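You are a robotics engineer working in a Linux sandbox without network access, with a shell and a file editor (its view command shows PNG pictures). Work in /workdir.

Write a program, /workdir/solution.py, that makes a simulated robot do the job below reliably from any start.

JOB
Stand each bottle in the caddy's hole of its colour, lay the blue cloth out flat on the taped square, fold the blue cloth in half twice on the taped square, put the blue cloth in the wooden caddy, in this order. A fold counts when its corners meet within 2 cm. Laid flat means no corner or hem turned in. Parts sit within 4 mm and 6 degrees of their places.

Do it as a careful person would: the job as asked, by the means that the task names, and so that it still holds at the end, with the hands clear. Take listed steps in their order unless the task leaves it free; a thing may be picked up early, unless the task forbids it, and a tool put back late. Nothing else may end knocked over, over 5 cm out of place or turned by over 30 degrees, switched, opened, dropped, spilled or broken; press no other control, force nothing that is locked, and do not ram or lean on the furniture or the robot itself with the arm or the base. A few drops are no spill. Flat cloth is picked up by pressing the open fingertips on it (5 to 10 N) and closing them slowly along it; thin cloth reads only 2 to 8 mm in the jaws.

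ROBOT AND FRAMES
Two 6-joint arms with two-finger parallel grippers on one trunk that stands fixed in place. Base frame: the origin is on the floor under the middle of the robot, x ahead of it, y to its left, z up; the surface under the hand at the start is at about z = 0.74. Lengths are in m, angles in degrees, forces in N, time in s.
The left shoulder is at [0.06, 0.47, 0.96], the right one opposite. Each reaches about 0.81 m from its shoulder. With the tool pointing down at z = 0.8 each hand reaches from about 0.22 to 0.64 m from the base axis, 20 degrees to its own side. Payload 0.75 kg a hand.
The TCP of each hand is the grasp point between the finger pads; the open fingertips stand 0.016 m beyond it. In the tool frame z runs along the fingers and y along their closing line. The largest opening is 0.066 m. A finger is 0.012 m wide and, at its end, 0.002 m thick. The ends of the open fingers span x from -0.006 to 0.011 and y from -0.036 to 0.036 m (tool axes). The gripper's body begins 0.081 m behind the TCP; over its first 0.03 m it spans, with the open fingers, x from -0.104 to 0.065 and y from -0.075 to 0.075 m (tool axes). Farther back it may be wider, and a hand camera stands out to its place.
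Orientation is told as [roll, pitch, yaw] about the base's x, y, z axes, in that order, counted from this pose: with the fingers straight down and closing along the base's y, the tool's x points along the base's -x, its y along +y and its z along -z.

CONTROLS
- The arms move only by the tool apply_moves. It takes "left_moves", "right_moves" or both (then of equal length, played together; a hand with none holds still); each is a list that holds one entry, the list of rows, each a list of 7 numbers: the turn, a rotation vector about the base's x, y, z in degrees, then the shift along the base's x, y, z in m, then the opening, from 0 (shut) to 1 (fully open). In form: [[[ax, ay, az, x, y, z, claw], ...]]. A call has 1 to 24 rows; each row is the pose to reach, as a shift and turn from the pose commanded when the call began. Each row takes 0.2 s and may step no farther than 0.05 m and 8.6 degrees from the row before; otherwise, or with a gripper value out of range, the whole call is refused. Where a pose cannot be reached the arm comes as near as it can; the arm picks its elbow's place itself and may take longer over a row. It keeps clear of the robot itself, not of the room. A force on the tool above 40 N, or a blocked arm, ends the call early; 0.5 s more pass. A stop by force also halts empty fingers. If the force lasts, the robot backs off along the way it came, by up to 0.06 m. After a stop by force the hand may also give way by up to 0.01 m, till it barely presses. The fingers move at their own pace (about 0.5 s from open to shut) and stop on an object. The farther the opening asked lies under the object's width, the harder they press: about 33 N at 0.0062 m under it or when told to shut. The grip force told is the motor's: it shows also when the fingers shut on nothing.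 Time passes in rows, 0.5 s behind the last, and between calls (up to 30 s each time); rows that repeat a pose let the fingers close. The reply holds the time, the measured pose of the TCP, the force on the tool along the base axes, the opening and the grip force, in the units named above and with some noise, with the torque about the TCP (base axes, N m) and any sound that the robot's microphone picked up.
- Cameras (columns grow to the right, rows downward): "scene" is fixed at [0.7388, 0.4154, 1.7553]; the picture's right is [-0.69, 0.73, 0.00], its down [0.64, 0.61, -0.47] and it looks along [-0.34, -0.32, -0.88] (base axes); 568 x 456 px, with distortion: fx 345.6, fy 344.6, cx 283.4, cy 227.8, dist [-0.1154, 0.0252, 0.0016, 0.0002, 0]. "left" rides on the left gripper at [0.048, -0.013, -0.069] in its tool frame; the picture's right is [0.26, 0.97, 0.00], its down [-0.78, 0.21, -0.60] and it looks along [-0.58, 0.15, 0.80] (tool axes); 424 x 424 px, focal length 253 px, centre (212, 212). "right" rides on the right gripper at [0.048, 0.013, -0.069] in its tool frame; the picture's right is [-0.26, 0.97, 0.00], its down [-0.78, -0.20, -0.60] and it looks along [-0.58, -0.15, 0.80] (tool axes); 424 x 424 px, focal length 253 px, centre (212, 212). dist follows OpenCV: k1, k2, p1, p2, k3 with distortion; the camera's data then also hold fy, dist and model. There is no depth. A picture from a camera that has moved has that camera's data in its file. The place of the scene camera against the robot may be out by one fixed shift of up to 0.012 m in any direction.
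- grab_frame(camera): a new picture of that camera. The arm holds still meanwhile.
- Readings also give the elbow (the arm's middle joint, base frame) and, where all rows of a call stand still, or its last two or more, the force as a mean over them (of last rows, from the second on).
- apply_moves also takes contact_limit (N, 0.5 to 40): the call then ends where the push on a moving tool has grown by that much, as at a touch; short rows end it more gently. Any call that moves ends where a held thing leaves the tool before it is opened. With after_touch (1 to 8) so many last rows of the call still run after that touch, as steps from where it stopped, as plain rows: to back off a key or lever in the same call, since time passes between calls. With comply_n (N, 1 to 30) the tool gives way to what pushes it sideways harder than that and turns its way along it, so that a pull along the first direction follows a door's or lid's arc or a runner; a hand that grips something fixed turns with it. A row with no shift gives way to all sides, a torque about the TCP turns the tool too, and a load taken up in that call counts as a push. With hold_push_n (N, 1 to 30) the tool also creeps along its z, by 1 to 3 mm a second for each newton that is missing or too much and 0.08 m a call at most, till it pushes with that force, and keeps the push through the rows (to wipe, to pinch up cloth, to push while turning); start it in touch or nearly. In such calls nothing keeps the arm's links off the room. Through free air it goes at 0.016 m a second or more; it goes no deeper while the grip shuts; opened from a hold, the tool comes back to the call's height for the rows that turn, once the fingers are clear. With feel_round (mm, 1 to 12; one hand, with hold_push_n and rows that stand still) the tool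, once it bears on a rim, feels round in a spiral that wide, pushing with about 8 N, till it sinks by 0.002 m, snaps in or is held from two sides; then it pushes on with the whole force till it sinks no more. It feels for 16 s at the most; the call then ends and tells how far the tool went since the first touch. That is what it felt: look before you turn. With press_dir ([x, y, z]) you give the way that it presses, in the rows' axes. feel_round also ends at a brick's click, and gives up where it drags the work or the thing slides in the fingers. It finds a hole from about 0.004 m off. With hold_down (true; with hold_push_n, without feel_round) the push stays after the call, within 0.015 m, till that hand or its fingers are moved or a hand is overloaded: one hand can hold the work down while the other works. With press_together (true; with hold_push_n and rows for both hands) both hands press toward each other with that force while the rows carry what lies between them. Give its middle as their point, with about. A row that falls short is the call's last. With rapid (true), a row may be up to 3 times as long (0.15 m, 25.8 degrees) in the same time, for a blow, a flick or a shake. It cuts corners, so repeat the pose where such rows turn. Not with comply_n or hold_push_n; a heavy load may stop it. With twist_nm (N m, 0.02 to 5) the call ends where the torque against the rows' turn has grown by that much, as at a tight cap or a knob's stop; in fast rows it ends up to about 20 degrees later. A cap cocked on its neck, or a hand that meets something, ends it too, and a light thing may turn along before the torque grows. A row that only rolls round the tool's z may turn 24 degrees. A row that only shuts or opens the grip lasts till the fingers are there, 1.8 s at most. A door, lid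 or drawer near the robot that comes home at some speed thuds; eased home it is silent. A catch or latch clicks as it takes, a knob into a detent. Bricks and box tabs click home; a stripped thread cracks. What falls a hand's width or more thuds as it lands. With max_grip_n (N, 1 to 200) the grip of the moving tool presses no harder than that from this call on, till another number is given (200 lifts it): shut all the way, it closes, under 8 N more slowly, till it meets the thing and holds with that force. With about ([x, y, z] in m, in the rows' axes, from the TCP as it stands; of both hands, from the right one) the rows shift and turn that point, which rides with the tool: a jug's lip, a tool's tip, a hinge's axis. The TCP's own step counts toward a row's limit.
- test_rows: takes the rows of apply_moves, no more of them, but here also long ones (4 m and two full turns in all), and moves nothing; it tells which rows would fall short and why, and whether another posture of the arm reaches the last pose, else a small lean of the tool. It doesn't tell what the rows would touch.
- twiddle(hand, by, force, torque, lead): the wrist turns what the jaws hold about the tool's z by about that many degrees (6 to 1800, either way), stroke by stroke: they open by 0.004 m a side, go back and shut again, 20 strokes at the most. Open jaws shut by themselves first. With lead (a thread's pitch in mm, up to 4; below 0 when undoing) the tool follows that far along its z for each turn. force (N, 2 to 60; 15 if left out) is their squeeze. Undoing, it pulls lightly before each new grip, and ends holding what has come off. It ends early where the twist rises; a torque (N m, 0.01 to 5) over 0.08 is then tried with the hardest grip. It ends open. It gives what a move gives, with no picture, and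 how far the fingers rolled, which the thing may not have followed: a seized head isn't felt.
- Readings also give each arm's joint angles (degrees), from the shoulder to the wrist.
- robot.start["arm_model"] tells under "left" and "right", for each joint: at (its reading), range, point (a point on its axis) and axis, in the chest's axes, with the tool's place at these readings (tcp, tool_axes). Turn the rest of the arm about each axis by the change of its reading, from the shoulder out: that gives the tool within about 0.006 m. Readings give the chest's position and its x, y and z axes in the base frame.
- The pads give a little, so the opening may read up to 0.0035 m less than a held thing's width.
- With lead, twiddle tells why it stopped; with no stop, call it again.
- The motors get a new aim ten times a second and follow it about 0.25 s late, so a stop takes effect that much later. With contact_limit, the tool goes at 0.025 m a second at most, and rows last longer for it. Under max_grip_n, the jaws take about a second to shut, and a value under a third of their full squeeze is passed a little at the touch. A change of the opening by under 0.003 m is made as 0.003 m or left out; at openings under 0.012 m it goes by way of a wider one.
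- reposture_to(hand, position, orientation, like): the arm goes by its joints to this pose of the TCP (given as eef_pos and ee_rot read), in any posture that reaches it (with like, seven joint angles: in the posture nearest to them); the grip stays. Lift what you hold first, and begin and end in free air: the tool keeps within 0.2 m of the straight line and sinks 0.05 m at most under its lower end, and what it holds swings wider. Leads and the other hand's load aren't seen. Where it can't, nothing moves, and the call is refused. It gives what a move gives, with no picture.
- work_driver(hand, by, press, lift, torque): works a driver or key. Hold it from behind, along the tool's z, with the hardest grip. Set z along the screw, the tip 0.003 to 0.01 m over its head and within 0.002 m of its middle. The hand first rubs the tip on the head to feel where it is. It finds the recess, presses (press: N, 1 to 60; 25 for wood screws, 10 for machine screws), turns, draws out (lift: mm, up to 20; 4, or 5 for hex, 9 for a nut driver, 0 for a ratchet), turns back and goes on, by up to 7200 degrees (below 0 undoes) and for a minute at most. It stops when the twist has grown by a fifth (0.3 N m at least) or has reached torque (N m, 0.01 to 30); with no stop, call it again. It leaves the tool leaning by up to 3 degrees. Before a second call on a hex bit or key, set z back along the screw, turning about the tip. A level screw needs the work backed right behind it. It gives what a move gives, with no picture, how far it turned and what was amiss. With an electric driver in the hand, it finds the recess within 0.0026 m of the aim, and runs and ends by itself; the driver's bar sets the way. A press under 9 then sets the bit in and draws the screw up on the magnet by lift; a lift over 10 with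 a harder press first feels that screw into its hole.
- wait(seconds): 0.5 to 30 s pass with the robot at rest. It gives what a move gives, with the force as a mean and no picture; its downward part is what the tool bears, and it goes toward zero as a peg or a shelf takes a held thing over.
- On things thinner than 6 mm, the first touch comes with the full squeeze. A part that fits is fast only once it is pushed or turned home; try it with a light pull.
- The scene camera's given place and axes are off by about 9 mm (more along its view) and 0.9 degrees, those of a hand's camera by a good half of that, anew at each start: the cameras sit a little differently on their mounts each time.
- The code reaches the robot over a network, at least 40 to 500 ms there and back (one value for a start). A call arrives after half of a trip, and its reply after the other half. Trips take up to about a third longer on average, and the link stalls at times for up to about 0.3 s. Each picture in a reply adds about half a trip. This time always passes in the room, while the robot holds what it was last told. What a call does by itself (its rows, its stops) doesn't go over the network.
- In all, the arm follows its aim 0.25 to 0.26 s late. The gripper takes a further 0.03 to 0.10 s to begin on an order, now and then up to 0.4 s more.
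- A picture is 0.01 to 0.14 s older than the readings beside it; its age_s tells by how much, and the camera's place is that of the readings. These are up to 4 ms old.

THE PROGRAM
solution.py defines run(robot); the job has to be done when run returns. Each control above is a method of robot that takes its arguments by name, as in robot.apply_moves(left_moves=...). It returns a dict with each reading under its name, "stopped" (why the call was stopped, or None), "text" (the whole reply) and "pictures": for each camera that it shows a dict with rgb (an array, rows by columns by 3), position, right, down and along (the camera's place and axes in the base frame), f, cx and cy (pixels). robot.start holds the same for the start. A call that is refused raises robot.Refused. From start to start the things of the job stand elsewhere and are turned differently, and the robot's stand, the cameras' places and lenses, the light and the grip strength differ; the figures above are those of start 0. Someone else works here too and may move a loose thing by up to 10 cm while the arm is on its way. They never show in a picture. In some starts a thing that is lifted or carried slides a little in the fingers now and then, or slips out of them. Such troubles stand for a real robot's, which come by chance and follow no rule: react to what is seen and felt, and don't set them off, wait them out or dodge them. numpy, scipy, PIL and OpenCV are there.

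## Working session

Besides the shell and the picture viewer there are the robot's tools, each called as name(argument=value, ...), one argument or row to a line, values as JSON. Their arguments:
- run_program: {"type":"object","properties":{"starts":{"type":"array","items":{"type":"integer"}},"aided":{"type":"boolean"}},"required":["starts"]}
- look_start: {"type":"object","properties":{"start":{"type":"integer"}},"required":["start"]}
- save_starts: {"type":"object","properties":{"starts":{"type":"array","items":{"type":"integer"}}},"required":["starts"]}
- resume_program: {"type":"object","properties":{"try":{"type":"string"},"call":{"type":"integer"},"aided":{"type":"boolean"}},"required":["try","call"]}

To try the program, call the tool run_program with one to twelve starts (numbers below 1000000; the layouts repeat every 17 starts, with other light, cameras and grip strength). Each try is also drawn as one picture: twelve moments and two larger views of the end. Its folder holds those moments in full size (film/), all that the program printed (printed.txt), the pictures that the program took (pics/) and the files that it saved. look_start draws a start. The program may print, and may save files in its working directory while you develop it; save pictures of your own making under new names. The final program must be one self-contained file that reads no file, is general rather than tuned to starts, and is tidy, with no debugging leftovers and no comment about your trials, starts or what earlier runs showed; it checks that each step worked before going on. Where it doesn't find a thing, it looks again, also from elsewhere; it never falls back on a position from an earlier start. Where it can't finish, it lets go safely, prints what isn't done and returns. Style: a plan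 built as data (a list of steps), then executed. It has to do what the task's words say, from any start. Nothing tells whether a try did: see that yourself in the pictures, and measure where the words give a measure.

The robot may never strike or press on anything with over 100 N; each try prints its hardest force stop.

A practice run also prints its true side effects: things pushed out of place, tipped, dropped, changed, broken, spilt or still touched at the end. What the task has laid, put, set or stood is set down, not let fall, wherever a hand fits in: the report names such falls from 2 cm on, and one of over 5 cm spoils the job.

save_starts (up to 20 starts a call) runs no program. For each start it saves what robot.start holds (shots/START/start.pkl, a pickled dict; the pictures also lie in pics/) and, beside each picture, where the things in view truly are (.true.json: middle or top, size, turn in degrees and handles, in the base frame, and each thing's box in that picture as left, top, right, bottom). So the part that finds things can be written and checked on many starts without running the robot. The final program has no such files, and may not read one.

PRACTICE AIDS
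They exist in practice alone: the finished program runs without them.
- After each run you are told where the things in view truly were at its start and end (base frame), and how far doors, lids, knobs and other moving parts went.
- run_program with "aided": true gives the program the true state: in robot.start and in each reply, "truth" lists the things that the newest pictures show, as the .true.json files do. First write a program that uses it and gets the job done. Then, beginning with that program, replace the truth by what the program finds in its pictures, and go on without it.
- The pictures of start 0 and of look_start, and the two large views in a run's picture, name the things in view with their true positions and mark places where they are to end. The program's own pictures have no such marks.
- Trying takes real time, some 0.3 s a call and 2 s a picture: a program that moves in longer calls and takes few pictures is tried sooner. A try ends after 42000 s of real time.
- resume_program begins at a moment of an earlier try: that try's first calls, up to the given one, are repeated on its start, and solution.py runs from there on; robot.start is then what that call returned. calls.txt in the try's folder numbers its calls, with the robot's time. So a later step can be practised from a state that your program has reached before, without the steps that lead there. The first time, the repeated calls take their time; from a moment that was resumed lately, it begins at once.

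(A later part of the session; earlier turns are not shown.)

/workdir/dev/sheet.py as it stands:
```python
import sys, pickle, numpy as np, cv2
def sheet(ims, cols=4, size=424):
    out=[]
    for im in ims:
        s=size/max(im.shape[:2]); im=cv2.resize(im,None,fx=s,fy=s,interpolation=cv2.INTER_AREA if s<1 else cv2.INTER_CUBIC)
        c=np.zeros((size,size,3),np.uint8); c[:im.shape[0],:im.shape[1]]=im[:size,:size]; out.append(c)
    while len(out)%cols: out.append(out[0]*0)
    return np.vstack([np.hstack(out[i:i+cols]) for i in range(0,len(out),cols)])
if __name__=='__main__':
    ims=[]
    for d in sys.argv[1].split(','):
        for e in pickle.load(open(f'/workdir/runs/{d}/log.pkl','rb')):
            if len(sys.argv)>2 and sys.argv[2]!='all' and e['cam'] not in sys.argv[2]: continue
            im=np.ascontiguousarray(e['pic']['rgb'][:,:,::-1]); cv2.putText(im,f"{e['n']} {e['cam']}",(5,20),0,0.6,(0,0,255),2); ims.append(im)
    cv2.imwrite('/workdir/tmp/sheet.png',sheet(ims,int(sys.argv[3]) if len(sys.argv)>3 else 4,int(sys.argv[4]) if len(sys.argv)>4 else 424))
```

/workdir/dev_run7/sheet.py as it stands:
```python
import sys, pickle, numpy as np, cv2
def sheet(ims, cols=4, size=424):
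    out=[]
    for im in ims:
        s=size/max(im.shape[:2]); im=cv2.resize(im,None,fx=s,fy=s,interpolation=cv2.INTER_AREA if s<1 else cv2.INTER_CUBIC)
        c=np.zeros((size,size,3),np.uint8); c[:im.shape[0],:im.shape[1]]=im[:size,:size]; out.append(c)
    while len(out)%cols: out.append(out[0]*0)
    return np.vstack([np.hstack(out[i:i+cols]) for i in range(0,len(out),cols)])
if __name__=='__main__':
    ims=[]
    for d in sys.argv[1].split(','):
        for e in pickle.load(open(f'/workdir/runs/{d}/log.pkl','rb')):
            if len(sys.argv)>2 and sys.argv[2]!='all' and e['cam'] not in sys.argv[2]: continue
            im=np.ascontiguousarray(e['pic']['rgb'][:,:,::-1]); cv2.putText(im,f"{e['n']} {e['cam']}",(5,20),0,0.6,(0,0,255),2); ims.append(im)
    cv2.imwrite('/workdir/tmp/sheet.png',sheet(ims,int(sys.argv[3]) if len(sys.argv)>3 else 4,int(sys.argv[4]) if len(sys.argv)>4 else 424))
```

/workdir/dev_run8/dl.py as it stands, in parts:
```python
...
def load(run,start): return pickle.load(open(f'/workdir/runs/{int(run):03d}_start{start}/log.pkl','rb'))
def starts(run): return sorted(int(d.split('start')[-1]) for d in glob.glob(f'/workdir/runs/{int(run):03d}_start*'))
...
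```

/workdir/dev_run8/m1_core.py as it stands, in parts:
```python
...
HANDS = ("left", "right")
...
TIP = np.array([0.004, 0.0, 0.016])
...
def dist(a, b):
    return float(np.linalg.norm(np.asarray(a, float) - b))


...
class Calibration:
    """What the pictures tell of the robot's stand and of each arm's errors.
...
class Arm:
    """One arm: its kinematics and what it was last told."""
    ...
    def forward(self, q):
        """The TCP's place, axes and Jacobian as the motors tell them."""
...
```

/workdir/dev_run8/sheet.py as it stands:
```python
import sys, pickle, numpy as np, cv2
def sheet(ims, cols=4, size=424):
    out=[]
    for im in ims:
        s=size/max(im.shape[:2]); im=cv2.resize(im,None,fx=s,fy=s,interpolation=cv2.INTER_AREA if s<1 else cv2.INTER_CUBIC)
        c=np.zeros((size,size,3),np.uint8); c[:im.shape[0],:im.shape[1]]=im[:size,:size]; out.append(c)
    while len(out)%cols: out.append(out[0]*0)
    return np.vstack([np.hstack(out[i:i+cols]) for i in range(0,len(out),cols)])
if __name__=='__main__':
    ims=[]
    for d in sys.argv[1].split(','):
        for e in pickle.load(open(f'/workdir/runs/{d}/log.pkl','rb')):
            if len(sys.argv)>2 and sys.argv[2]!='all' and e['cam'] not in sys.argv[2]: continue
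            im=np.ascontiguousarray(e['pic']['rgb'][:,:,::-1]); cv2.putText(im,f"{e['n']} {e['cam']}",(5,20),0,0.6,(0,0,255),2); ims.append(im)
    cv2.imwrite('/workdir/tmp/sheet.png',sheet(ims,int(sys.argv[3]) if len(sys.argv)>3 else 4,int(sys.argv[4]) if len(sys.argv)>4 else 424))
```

```bash
cd /workdir; cat dev/t24.py; cat dev/t23.py
```

```text
from dl import *
run=int(sys.argv[1]); ims=[]
for spec in sys.argv[2].split(','):
    s,a,b=spec.split(':'); L=load(run,s)
    for e in L:
        if int(a)<=e['n']<=int(b) and e['tag'] in sys.argv[3].split(','):
            im=draw(e,'raw','',True)
            if e['cam']!='scene':
                v=view_of(e); c=v.project(v.tool[0]); im=cv2.getRectSubPix(im,(260,260),(float(c[0]),float(c[1])))
                im=np.clip(im*(140/np.exp(v.grey.mean())),0,255).astype(np.uint8)
            cv2.putText(im,f"s{s} {e['n']} {e['tag']} {e['cam'][0]} {e['hands'][e['cam']][2]*1000 if e['cam']!='scene' else 0:.1f}",(3,250),0,0.55,(0,255,255),1); ims.append(im)
save(ims,int(sys.argv[4]),int(sys.argv[5]))
from dl import *
run=int(sys.argv[1]); ims=[]
for spec in sys.argv[2].split(','):
    s,n=spec.split(':'); L=load(run,s); i=[k for k,e in enumerate(L) if e['n']==int(n)][0]; C=corners(L[i+1])
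    for k,c in enumerate(C):
        for e in (L[i],L[i+1]):
            v=view_of(e); g=np.arange(0.04,-0.04,-0.0004); P=at(np.stack(np.meshgrid(g+c[0],g+c[1],indexing='ij'),-1),0.002)
            im=v.sample(v.rgb,P).astype(np.float32); im=np.clip(im*(150/np.exp(v.grey.mean())),0,255).astype(np.uint8); im=np.ascontiguousarray(im[...,::-1])
            h=v.hit(v.project(c),0.002); cv2.circle(im,(int((0.04+c[1]-h[1])/0.0004),int((0.04+c[0]-h[0])/0.0004)),2,(0,0,255),1)
            cv2.putText(im,f"s{s} {n} c{k} z{(c[2]-TABLE)*1000:.0f} {e['cam'][0]}",(3,14),0,0.5,(0,255,255),1); ims.append(im)
save(ims,8,200)
```

```bash
cd /workdir; python3 dev/dl.py 8 13,16,17,21 before,after 6 300; python3 - <<'E'
import cv2
print(cv2.imread('/workdir/tmp/sheet.png').shape)
E
```

```text
(1800, 1800, 3)
```

```bash
cd /workdir; python3 dev/t24.py 8 13:241:263,16:222:236,12:195:221 before,stroked,after,down,up,arc,set,off 6 260
```

```text
(no output)
```

View /workdir/tmp/sheet.png

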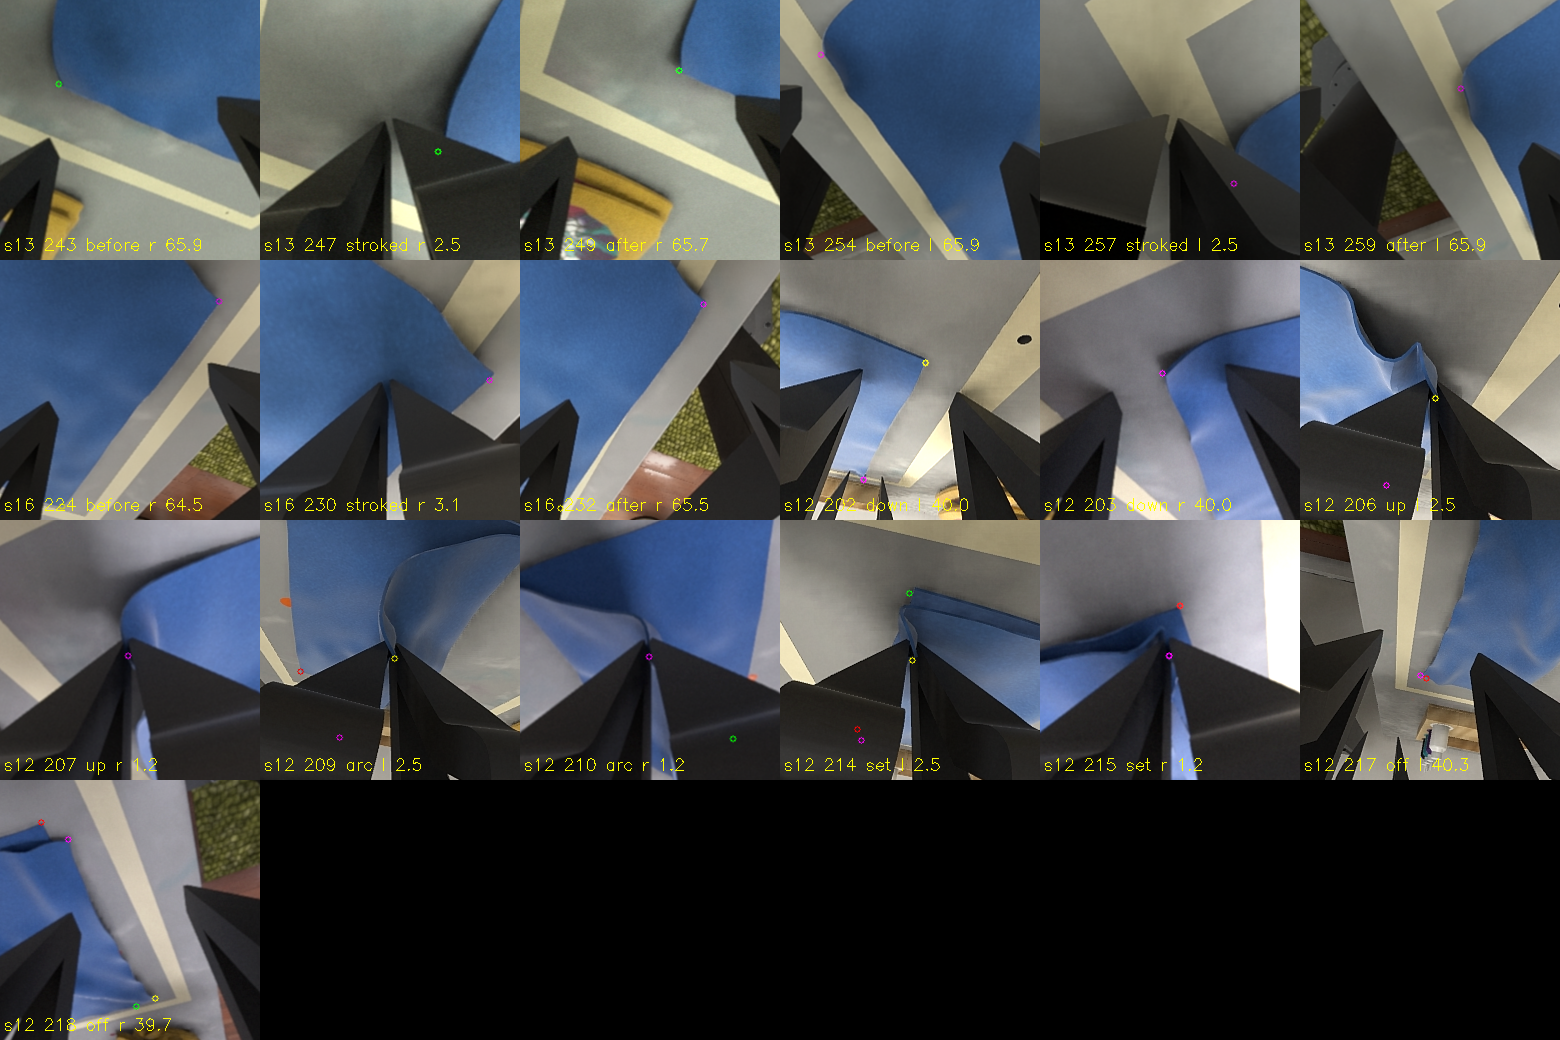

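```bash
cd /workdir; python3 dev/t23.py 8 13:240,13:310,16:221,17:225,21:262,23:355 && python3 - <<'E'
import cv2
print(cv2.imread('/workdir/tmp/sheet.png').shape)
E
```

```text
(1200, 1600, 3)
```

View /workdir/tmp/sheet.png

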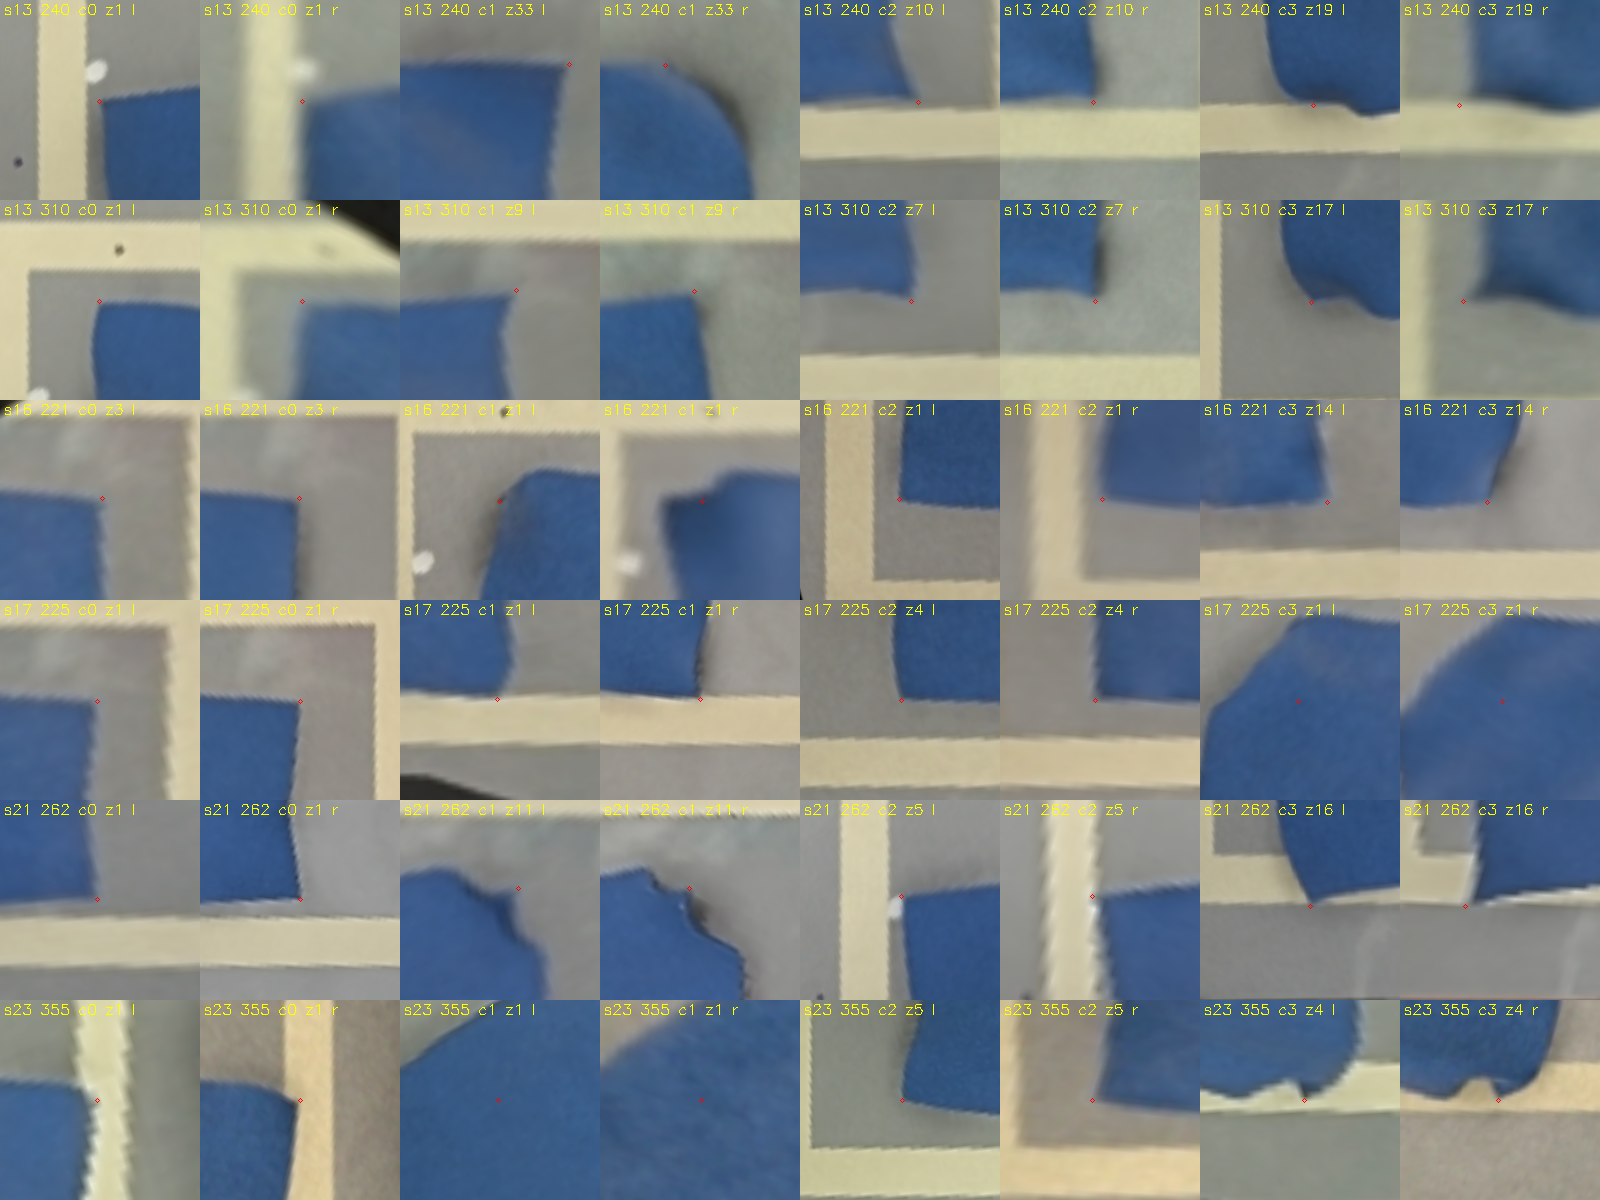

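```bash
cd /workdir; sed -n 347,421p dev/m1_core.py; for x in "14 175 193" "15 232 256" "18 217 241"; do set -- $x; echo "== $1"; awk -v a=$2 -v b=$3 '{n=substr($1,2)+0; if(n>=a&&n<=b)print}' runs/008_start$1/out.txt | grep -v "settle\|press\|SURVEY\|shift" | sed -e 's/ t=[0-9.]*//; s/, /,/g; s/array//g' | cut -c1-260; done
```

```text
            self.errors = np.linalg.solve(self.information, self.evidence)


class Arm:
    """One arm: its kinematics and what it was last told."""

    def __init__(self, name, start, calibration):
        self.name, self.side, self.calibration = name, SIDE[name], calibration
        self.share = slice(0, 15) if name == "left" else slice(15, 30)
        model = start["arm_model"][name]
        origin, axes = np.array(start["chest position"]), np.array(start["chest axes"])
        self.zero = np.array(model["at"])[JOINTS]
        self.limits = np.array(model["range"], float)[JOINTS].T
        self.limits[0, 2] = LEAST_BEND
        self.pivots = origin + np.array(model["point"])[JOINTS] @ axes
        self.axes = unit(np.array(model["axis"])[JOINTS] @ axes)
        self.home = (origin + np.array(model["tcp"]) @ axes,
                     Rotation.from_matrix((np.array(model["tool_axes"]) @ axes).T).as_matrix())
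        self.wrist = -TIP - UP * ((self.home[0] - self.pivots[4]) @ self.home[1][:, 2])
        self.mount_known, self.calibrations = False, 0
        self.q = self.zero.copy()
        self.read(start)
        view = View(start["pictures"][name])
        p, R = self.forward(self.q)[:2]
        self.mount = ((view.p - p) @ R, R.T @ view.R)
        self.claw = min(1.0, self.opening / JAW)
        self.resume()

    @property
    def errors(self):
        return self.calibration.errors[self.share]

    @property
    def shoulder(self):
        origin, axes = self.calibration.stand()
        return origin + axes @ self.pivots[1]

    def forward(self, q):
        """The TCP's place, axes and Jacobian as the motors tell them."""
        turns = exp_rot(self.axes * np.radians(q - self.zero)[:, None])
        R, shift, pivots, axes = np.eye(3), np.zeros(3), [], []
        for turn, pivot, axis in zip(turns, self.pivots, self.axes):
            pivots.append(R @ pivot + shift)
            axes.append(R @ axis)
            R = R @ turn
            shift = pivots[-1] - R @ pivot
        p = R @ self.home[0] + shift
        return p, R @ self.home[1], np.vstack([np.cross(axes, p - np.array(pivots)).T, np.array(axes).T])

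    def inverse(self, p, R, q):
        """Joint angles near q for that TCP pose, and by how much they miss it."""
        weight = np.array([1, 1, 1, 0.2, 0.2, 0.2])
        for _ in range(40):
            p_now, R_now, jacobian = self.forward(q)
            miss = np.r_[p - p_now, log_rot(R @ R_now.T)] * weight
            if np.linalg.norm(miss) < 1e-4:
                break
            jacobian = jacobian * weight[:, None]
            step = np.degrees(np.linalg.solve(jacobian.T @ jacobian + 2e-5 * np.eye(6), jacobian.T @ miss))
            q = np.clip(q + step * min(1.0, 15 / np.abs(step).max()), *self.limits)
        return q, float(np.linalg.norm(miss))

    def true_tcp(self, q):
        p, R = self.forward(q + np.degrees(self.errors[:6]))[:2]
        origin, axes = self.calibration.stand()
        return origin + axes @ (p + self.errors[6:9]), axes @ R

    def pose(self, q=None):
        """Where the fingertips truly are."""
        p, R = self.true_tcp(self.q if q is None else q)
        return p + R @ TIP, R

    def solve(self, p, R, q=None):
        """The motor readings (near q) that bring the fingertips to that pose, and by how much they miss it."""
        facing, offsets = self.facing(p), np.degrees(self.errors[:6])
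== 14
[175]   hem 4.7 [0.121 0.168] [-0.072  0.02 ] (0.5,[8,24])
[175]   hem 5.0 [-0.072  0.02 ] [ 0.087 -0.153] (0.0,[16,16])
[175]   hem 5.8 [ 0.136 -0.11 ] [0.121 0.168] (0.3,[16,24])
[175] SPREAD [([-0.061, 0.008]),([ 0.076,-0.141])]
[186] STOPPED stopped in row 5 (left hand): the held thing left the tool; the commanded pose is now the measured one
[186]     ['stopped in row 5 (left hand): the held thing left the tool; the commanded pose is now the measured one']
[187]    shut left lean 16 off [ 2.  -0.2] slid out -1.6 F [-1.7  1.5  6.4]
[187]    shut right lean 16 off [0.6 0.8] slid out -0.1 F [-5.2 -2.6  6.5]
[189]    hold left op 1.9 corners at [214,7,212,73]
[190]    hold right op 1.3 corners at [7,212,288,176]
[191] STOPPED stopped in row 16 (right hand): the force on the tool passed its limit at 40 N (the readings are from after the stop); the commanded pose is now the measured one
[191]     ['stops so far: 1,the hardest at 40 N','stopped in row 16 (right hand): the force on the tool passed its limit at 40 N (the readings are from after the stop); the commanded pose is now the measured one']
[191] MISHAP lay the cloth flat on the square stopped in row 16 (right hand): the force on the tool passed its limit at 40 N (the readings are from after the stop); the commanded pose is now the measured one
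[192]     ['stops so far: 1,the hardest at 40 N']
[193]     ['stops so far: 1,the hardest at 40 N']
== 15
[232]   hem 2.9 [-0.068  0.103] [ 0.088 -0.089] None
[232]   hem 4.2 [0.145 0.211] [-0.068  0.103] (0.5,[16,32])
[232]   hem 7.2 [-0.068  0.103] [ 0.133 -0.079] None
[232] SPREAD [([0.131,0.204]),([-0.054, 0.11 ])]
[243] STOPPED stopped in row 5 (left hand): the held thing left the tool; the commanded pose is now the measured one
[243]     ['stopped in row 5 (left hand): the held thing left the tool; the commanded pose is now the measured one']
[244]    shut left lean 16 off [ 3.2 -1.2] slid out -0.3 F [-9.5  3.5  9.3]
[244]    shut right lean 32 off [0.6 1.6] slid out -1.3 F [3.3 9.  6.1]
[246]    hold left op 1.8 corners at [229,281,210,23]
[247]    hold right op 2.0 corners at [24,220,145,211]
[248]     ['right hand out of reach,approached as far as the arm can: row 15 (row 15: the arm is stretched; short by 0.011 m and 1.0 degrees)']
[249]    stretch 0.21 0.212 [[14.6,-8.8,3.3],[9.5,4.8,7.5]] [0.0018,0.002]
[250]    stretch 0.222 0.217 [[15.1,-9.2,3.5],[8.0,7.2,5.4]] [0.0018,0.002]
[251]    stretch 0.234 0.22 [[14.7,-11.8,4.5],[7.7,7.9,5.1]] [0.0018,0.002]
[253] STOPPED stopped in row 20 (right hand): the arm was blocked; the commanded pose is now the measured one
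[253]     ['stops so far: 1','stopped in row 20 (right hand): the arm was blocked; the commanded pose is now the measured one']
[253] MISHAP lay the cloth flat on the square stopped in row 20 (right hand): the arm was blocked; the commanded pose is now the measured one
[254]     ['right hand out of reach,approached as far as the arm can: row 1 (row 1: joint 3 at its end (1 is at the shoulder); short by 0.018 m and 1.0 degrees)','stops so far: 1']
[255]     ['right hand out of reach,approached as far as the arm can: row 2 (row 2: the arm is stretched; short by 0.008 m and 0.0 degrees)','stops so far: 1']
[256] STOPPED stopped in row 7 (right hand): the force on the tool passed its limit at 40 N (the readings are from after the stop); the commanded pose is now the measured one
[256]     ['stops so far: 2,the hardest at 40 N','stopped in row 7 (right hand): the force on the tool passed its limit at 40 N (the readings are from after the stop); the commanded pose is now the measured one']
[256] MISHAP lay the cloth flat on the square stopped in row 7 (right hand): the force on the tool passed its limit at 40 N (the readings are from after the stop); the commanded pose is now the measured one
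== 18
[217]   hem 2.9 [0.123 0.139] [-0.085 -0.001] (0.8,[0,24])
[217]   hem 4.1 [-0.085 -0.001] [ 0.102 -0.185] (0.3,[16,8])
[217] SPREAD [([0.11,0.13]),([-0.071, 0.008])]
[230] STOPPED stopped in row 5 (left hand): the held thing left the tool; the commanded pose is now the measured one
[230]     ['stopped in row 5 (left hand): the held thing left the tool; the commanded pose is now the measured one']
[231]    shut left lean 0 off [ 0.6 -0.6] slid out -2.0 F [ 1.5 -2.1 13.1]
[231]    shut right lean 24 off [0.5 0.5] slid out 0.4 F [-1.  -3.7  1.7]
[233]    hold left op 1.9 corners at [216,270,142,35]
[234]    hold right op 1.0 corners at [4,223,185,231]
[236]    stretch 0.218 0.208 [[16.4,-12.6,3.6],[9.0,7.5,6.2]] [0.0019,0.0008]
[238] STOPPED stopped in row 20 (right hand): the arm was blocked; the commanded pose is now the measured one
[238]     ['stops so far: 1','stopped in row 20 (right hand): the arm was blocked; the commanded pose is now the measured one']
[238] MISHAP lay the cloth flat on the square stopped in row 20 (right hand): the arm was blocked; the commanded pose is now the measured one
[239]     ['right hand out of reach,approached as far as the arm can: row 1 (row 1: joint 3 at its end (1 is at the shoulder); short by 0.017 m and 1.0 degrees)','stops so far: 1']
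[240]     ['right hand out of reach,approached as far as the arm can: row 2 (row 2: the arm is stretched; short by 0.009 m and 1.0 degrees)','stops so far: 1']
[241] STOPPED stopped in row 9 (right hand): the force on the tool passed its limit at 40 N (the readings are from after the stop); the commanded pose is now the measured one
[241]     ['stops so far: 2,the hardest at 40 N','stopped in row 9 (right hand): the force on the tool passed its limit at 40 N (the readings are from after the stop); the commanded pose is now the measured one']
[241] MISHAP lay the cloth flat on the square stopped in row 9 (right hand): the force on the tool passed its limit at 40 N (the readings are from after the stop); the commanded pose is now the measured one
```

```bash
cd /workdir; cat > dev/t35.py <<'E'
# joint angles over a range of calls: t35.py RUN start:a:b
import pickle,sys,numpy as np
np.set_printoptions(suppress=True,linewidth=200,precision=3)
for spec in sys.argv[2:]:
    s,a,b=spec.split(':'); d=pickle.load(open(f'/workdir/runs/{int(sys.argv[1]):03d}_start{s}/calls.pkl','rb')); print('==',s)
    for n,(name,k,r) in enumerate(d['calls'],1):
        if int(a)<=n<=int(b) and 'left_eef_pos' in r:
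            print(n,*[f"{h[0]} p{np.round(np.array(r[h+'_eef_pos'])-[.432,0,.74],2)} r{np.round(r[h+'_ee_rot']).astype(int)} q{np.round(np.array(r[h+'_joint angles'])[[0,1,3,4,5,6]]).astype(int)}" for h in('left','right')],(r['stopped'] or '')[:30])
print(d['start']['arm_model']['right']['range'])
E
python3 dev/t35.py 8 14:188:193 15:245:257 18:232:242 | sed 's/  */ /g; s/\[ /[/g'; python3 dev/dl.py 8 14,15,18 hang 4 450
```

```text
== 14
188 l p[-0.06 0.01 0.03] r[4 -15 -50] q[57 45 78 -8 43 13] r p[0.07 -0.14 0.03] r[-6 -18 134] q[30 53 63 20 64 -112] 
191 l p[0.13 0.1 0.31] r[16 -25 -97] q[32 47 23 15 85 -60] r p[0.14 -0.1 0.31] r[-16 -26 97] q[31 48 20 16 86 -59] stopped in row 16 (right hand)
192 l p[0.11 0.1 0.03] r[16 -25 -98] q[33 50 73 27 34 -81] r p[0.12 -0.1 0.04] r[-16 -25 94] q[33 50 70 23 35 -74] 
193 l p[0.11 0.1 0.11] r[15 -25 -98] q[33 42 70 21 45 -74] r p[0.11 -0.1 0.12] r[-14 -25 94] q[33 42 69 19 45 -69] 
== 15
245 l p[0.13 0.2 0.04] r[5 -15 -150] q[23 65 37 15 84 -129] r p[-0.05 0.1 0.03] r[1 -30 22] q[67 62 50 -27 49 59] 
248 l p[0.15 0.1 0.32] r[19 -29 -93] q[31 46 24 15 79 -56] r p[0.14 -0.1 0.33] r[-14 -31 91] q[29 51 12 19 89 -53] 
249 l p[0.19 0.11 0.3 ] r[28 -33 -98] q[28 44 35 19 63 -65] r p[0.19 -0.11 0.32] r[-26 -34 97] q[26 59 2 19 82 -59] 
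250 l p[0.19 0.11 0.3 ] r[27 -32 -97] q[27 44 37 19 63 -65] r p[0.19 -0.12 0.32] r[-25 -34 97] q[26 59 2 20 82 -60] 
251 l p[0.19 0.12 0.3 ] r[26 -32 -97] q[27 44 36 19 64 -65] r p[0.19 -0.12 0.32] r[-25 -33 97] q[26 59 2 20 83 -60] 
253 l p[-0.1 0.09 0.07] r[5 -24 -85] q[50 26 110 24 22 -54] r p[0.04 -0.04 0.2 ] r[8 -17 92] q[40 67 2 20 106 -48] stopped in row 20 (right hand)
254 l p[-0.1 0.09 0.06] r[6 -24 -85] q[50 26 110 25 22 -55] r p[0.04 -0.04 0.19] r[8 -17 92] q[40 67 3 19 106 -48] 
255 l p[-0.1 0.09 0.06] r[5 -24 -85] q[50 27 110 24 22 -54] r p[0.05 -0.04 0.19] r[8 -17 92] q[39 64 10 19 102 -49] 
256 l p[-0.09 0.16 0.22] r[3 -16 -86] q[43 5 106 11 56 -47] r p[0.02 -0.11 0.25] r[16 -4 86] q[38 62 2 17 125 -41] stopped in row 7 (right hand):
257 l p[-0.09 0.16 0.21] r[3 -16 -86] q[43 5 106 11 55 -47] r p[0.02 -0.11 0.25] r[16 -5 87] q[38 62 2 17 124 -41] 
== 18
232 l p[0.1 0.12 0.03] r[2 2 -144] q[37 61 45 -1 72 -108] r p[-0.07 -0. 0.04] r[-1 -23 34] q[62 42 84 -20 34 43] 
235 l p[0.2 0.1 0.3] r[31 -29 -100] q[29 50 24 14 67 -64] r p[0.2 -0.11 0.31] r[-29 -32 102] q[26 57 9 20 77 -66] 
236 l p[0.2 0.11 0.29] r[29 -29 -100] q[28 48 31 16 64 -66] r p[0.2 -0.12 0.32] r[-30 -32 103] q[26 59 2 20 81 -65] 
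238 l p[-0.09 0.08 0.06] r[6 -22 -88] q[51 28 107 18 25 -52] r p[0.05 -0.04 0.2 ] r[6 -19 97] q[39 67 2 20 104 -54] stopped in row 20 (right hand)
239 l p[-0.09 0.08 0.06] r[6 -22 -89] q[51 29 107 19 25 -53] r p[0.06 -0.04 0.18] r[6 -19 97] q[38 68 4 20 103 -54] 
240 l p[-0.09 0.08 0.05] r[6 -21 -89] q[51 29 107 19 25 -53] r p[0.06 -0.05 0.19] r[5 -19 97] q[38 66 6 19 102 -54] 
241 l p[-0.09 0.2 0.27] r[2 -9 -88] q[40 2 97 6 74 -49] r p[0.02 -0.12 0.25] r[16 -6 90] q[36 62 1 17 125 -46] stopped in row 9 (right hand):
242 l p[-0.09 0.2 0.27] r[2 -9 -88] q[41 2 97 6 73 -49] r p[0.03 -0.11 0.25] r[16 -6 91] q[37 62 3 17 124 -47] 
[[-175.0, 175.0], [-104.0, 70.0], [0.0, 0.0], [2.0, 178.0], [-175.0, 175.0], [-105.0, 126.0], [-175.0, 175.0]]
```

View /workdir/runs/008_start14/film.png

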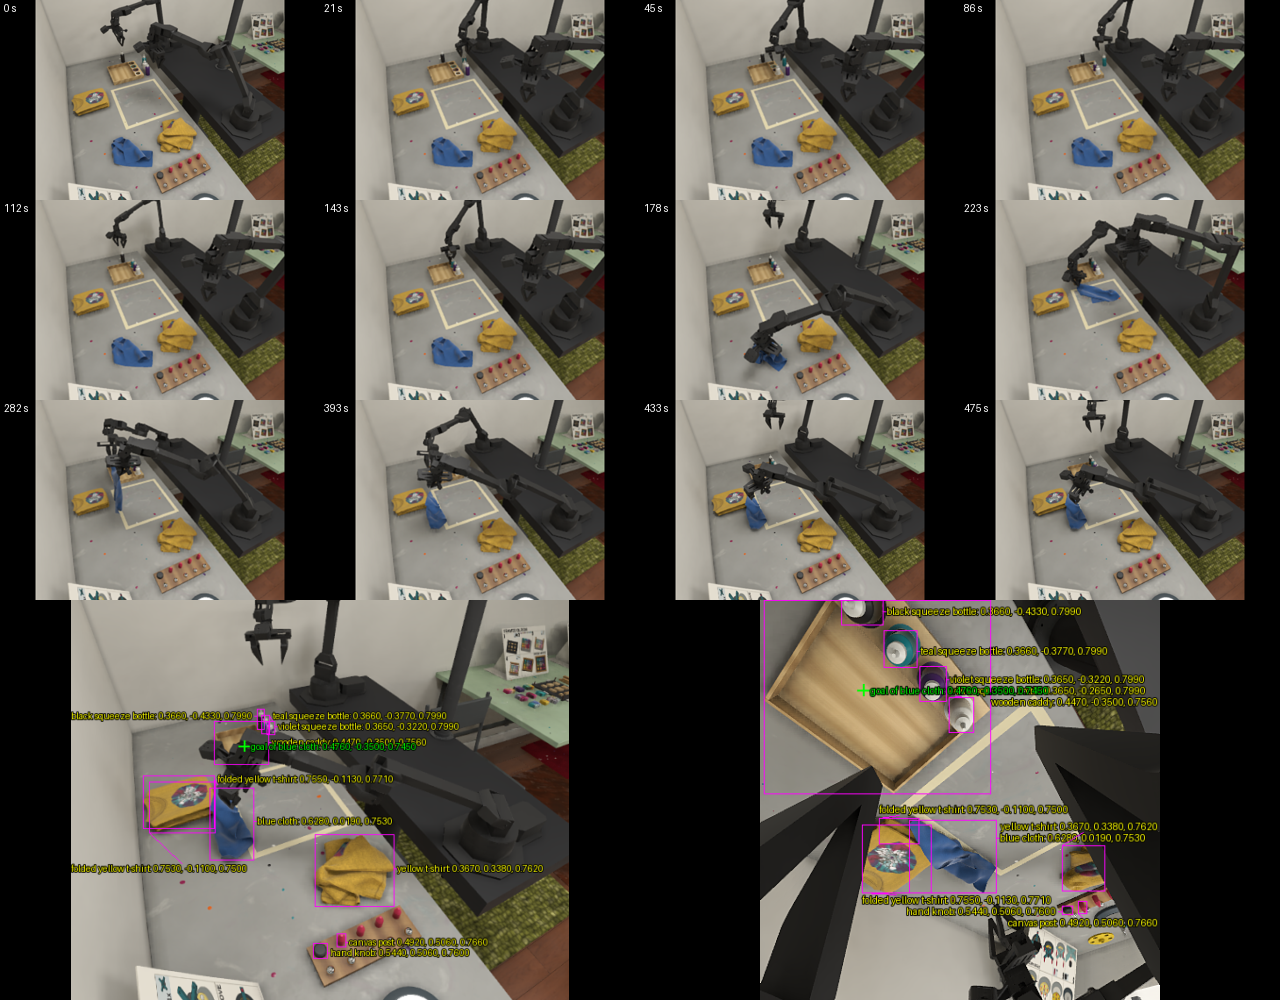

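```bash
cd /workdir; python3 dev/t35.py 8 14:243:283 | sed 's/  */ /g; s/\[ /[/g' | cut -c1-170 | head -14; cat > dev/t36.py <<'E'
from dl import *
d=pickle.load(open('/workdir/runs/008_start12/calls.pkl','rb'))
a=Arm('right',d['start'],Calibration())
for e in (2,8,12,17,22,26,30,35,40,50,60):
    q=np.array([0,40,e,0,70,0.]); p,R,J=a.forward(q); w=p+R@TIP+R@a.wrist
    print(e,round(dist(w,a.pivots[1]),4),np.round(np.linalg.svd(J[:3,:3])[1],3))
print(a.wrist,a.pivots)
# force readings against the elbow angle, free air
rows=[]
for s in starts(8):
    for name,k,r in pickle.load(open(f'/workdir/runs/008_start{s}/calls.pkl','rb'))['calls']:
        for h in HANDS:
            if h+'_force' in r and r[h+'_eef_pos'][2]>0.8: rows.append((r[h+'_joint angles'][3],np.linalg.norm(r[h+'_force'])))
rows=np.array(rows)
for lo,hi in ((0,8),(8,14),(14,20),(20,26),(26,32),(32,40),(40,50),(50,70),(70,130)):
    f=rows[(rows[:,0]>=lo)&(rows[:,0]<hi),1]; print(lo,hi,len(f),len(f) and np.round(np.percentile(f,[50,95,100]),1))
E
python3 dev/t36.py
```

```text
== 14
243 l p[-0.06 -0.01 0.02] r[4 -16 -38] q[60 51 70 -13 46 30] r p[0.12 -0.13 0.02] r[-7 -8 146] q[31 63 43 11 71 -118] 
244 l p[-0.05 -0.01 0.04] r[4 -15 -38] q[60 49 69 -12 50 28] r p[0.12 -0.13 0.04] r[-6 -9 146] q[31 63 41 11 75 -117] 
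247 l p[0.21 0.11 0.29] r[30 -29 -103] q[27 57 12 17 74 -67] r p[0.2 -0.11 0.31] r[-32 -31 103] q[27 48 26 18 66 -68] 
248 l p[0.2 0.11 0.3 ] r[30 -28 -104] q[27 60 5 17 79 -67] r p[0.2 -0.11 0.31] r[-31 -31 104] q[27 46 31 20 64 -70] stopped in row 2 (left hand): 
249 l p[0.2 0.11 0.29] r[28 -27 -103] q[27 60 5 17 81 -67] r p[0.19 -0.11 0.28] r[-32 -31 104] q[27 42 44 21 56 -73] stopped in row 2 (left hand): 
250 l p[0.2 0.11 0.28] r[26 -27 -103] q[27 61 4 17 82 -67] r p[0.19 -0.11 0.24] r[-29 -31 103] q[28 42 50 23 52 -75] stopped in row 2 (left hand): 
251 l p[0.19 0.11 0.27] r[24 -26 -102] q[28 62 4 16 83 -66] r p[0.18 -0.11 0.22] r[-28 -30 103] q[28 42 54 23 49 -76] stopped in row 2 (left hand): 
252 l p[0.19 0.11 0.26] r[22 -26 -102] q[28 62 4 16 84 -66] r p[0.15 -0.12 0.23] r[-24 -28 100] q[29 36 61 21 52 -74] 
256 l p[0.19 0.12 0.26] r[22 -26 -101] q[28 62 4 16 85 -66] r p[0.12 -0.14 0.25] r[-20 -27 97] q[29 29 68 19 55 -70] 
258 l p[0.19 0.11 0.26] r[20 -26 -97] q[28 62 4 15 85 -62] r p[0.09 -0.16 0.26] r[-16 -25 91] q[29 22 76 16 57 -64] 
260 l p[0.19 0.11 0.26] r[20 -26 -96] q[28 62 4 15 85 -61] r p[0.09 -0.17 0.26] r[-16 -25 90] q[29 22 76 16 57 -64] 
261 l p[0.19 0.11 0.26] r[19 -26 -95] q[28 62 5 14 85 -60] r p[0.09 -0.17 0.26] r[-16 -25 90] q[29 22 76 16 57 -64] 
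262 l p[0.19 0.11 0.26] r[19 -26 -94] q[28 62 5 14 85 -59] r p[0.09 -0.17 0.26] r[-16 -25 90] q[29 21 76 16 57 -64] 
2 0.6037 [0.821 0.624 0.047]
8 0.6055 [0.814 0.638 0.063]
12 0.6057 [0.809 0.644 0.073]
17 0.6049 [0.8   0.65  0.085]
22 0.603 [0.791 0.652 0.098]
26 0.6007 [0.782 0.651 0.108]
30 0.5976 [0.773 0.649 0.117]
35 0.5927 [0.761 0.643 0.129]
40 0.5867 [0.747 0.634 0.14 ]
50 0.5714 [0.716 0.607 0.161]
60 0.5517 [0.682 0.569 0.18 ]
[-0.004  -0.     -0.2157] [[ 0.0599 -0.47    0.9121]
 [ 0.0599 -0.47    0.9602]
 [ 0.1882 -0.433   1.2353]
 [ 0.3797 -0.3778  1.2184]
 [ 0.4755 -0.3501  1.21  ]
 [ 0.4743 -0.3505  1.1053]]
0 8 223 [ 8.8 37.2 39.9]
8 14 13 [3.4 5.9 6.6]
14 20 8 [ 4.  10.3 10.8]
20 26 32 [ 5.  14.9 31.7]
26 32 160 [ 6.9 19.1 21.7]
32 40 111 [ 9.4 20.6 21.4]
40 50 79 [11.5 18.1 19.1]
50 70 84 [11.8 15.7 16.6]
70 130 3311 [ 4.4 11.5 22.2]
```

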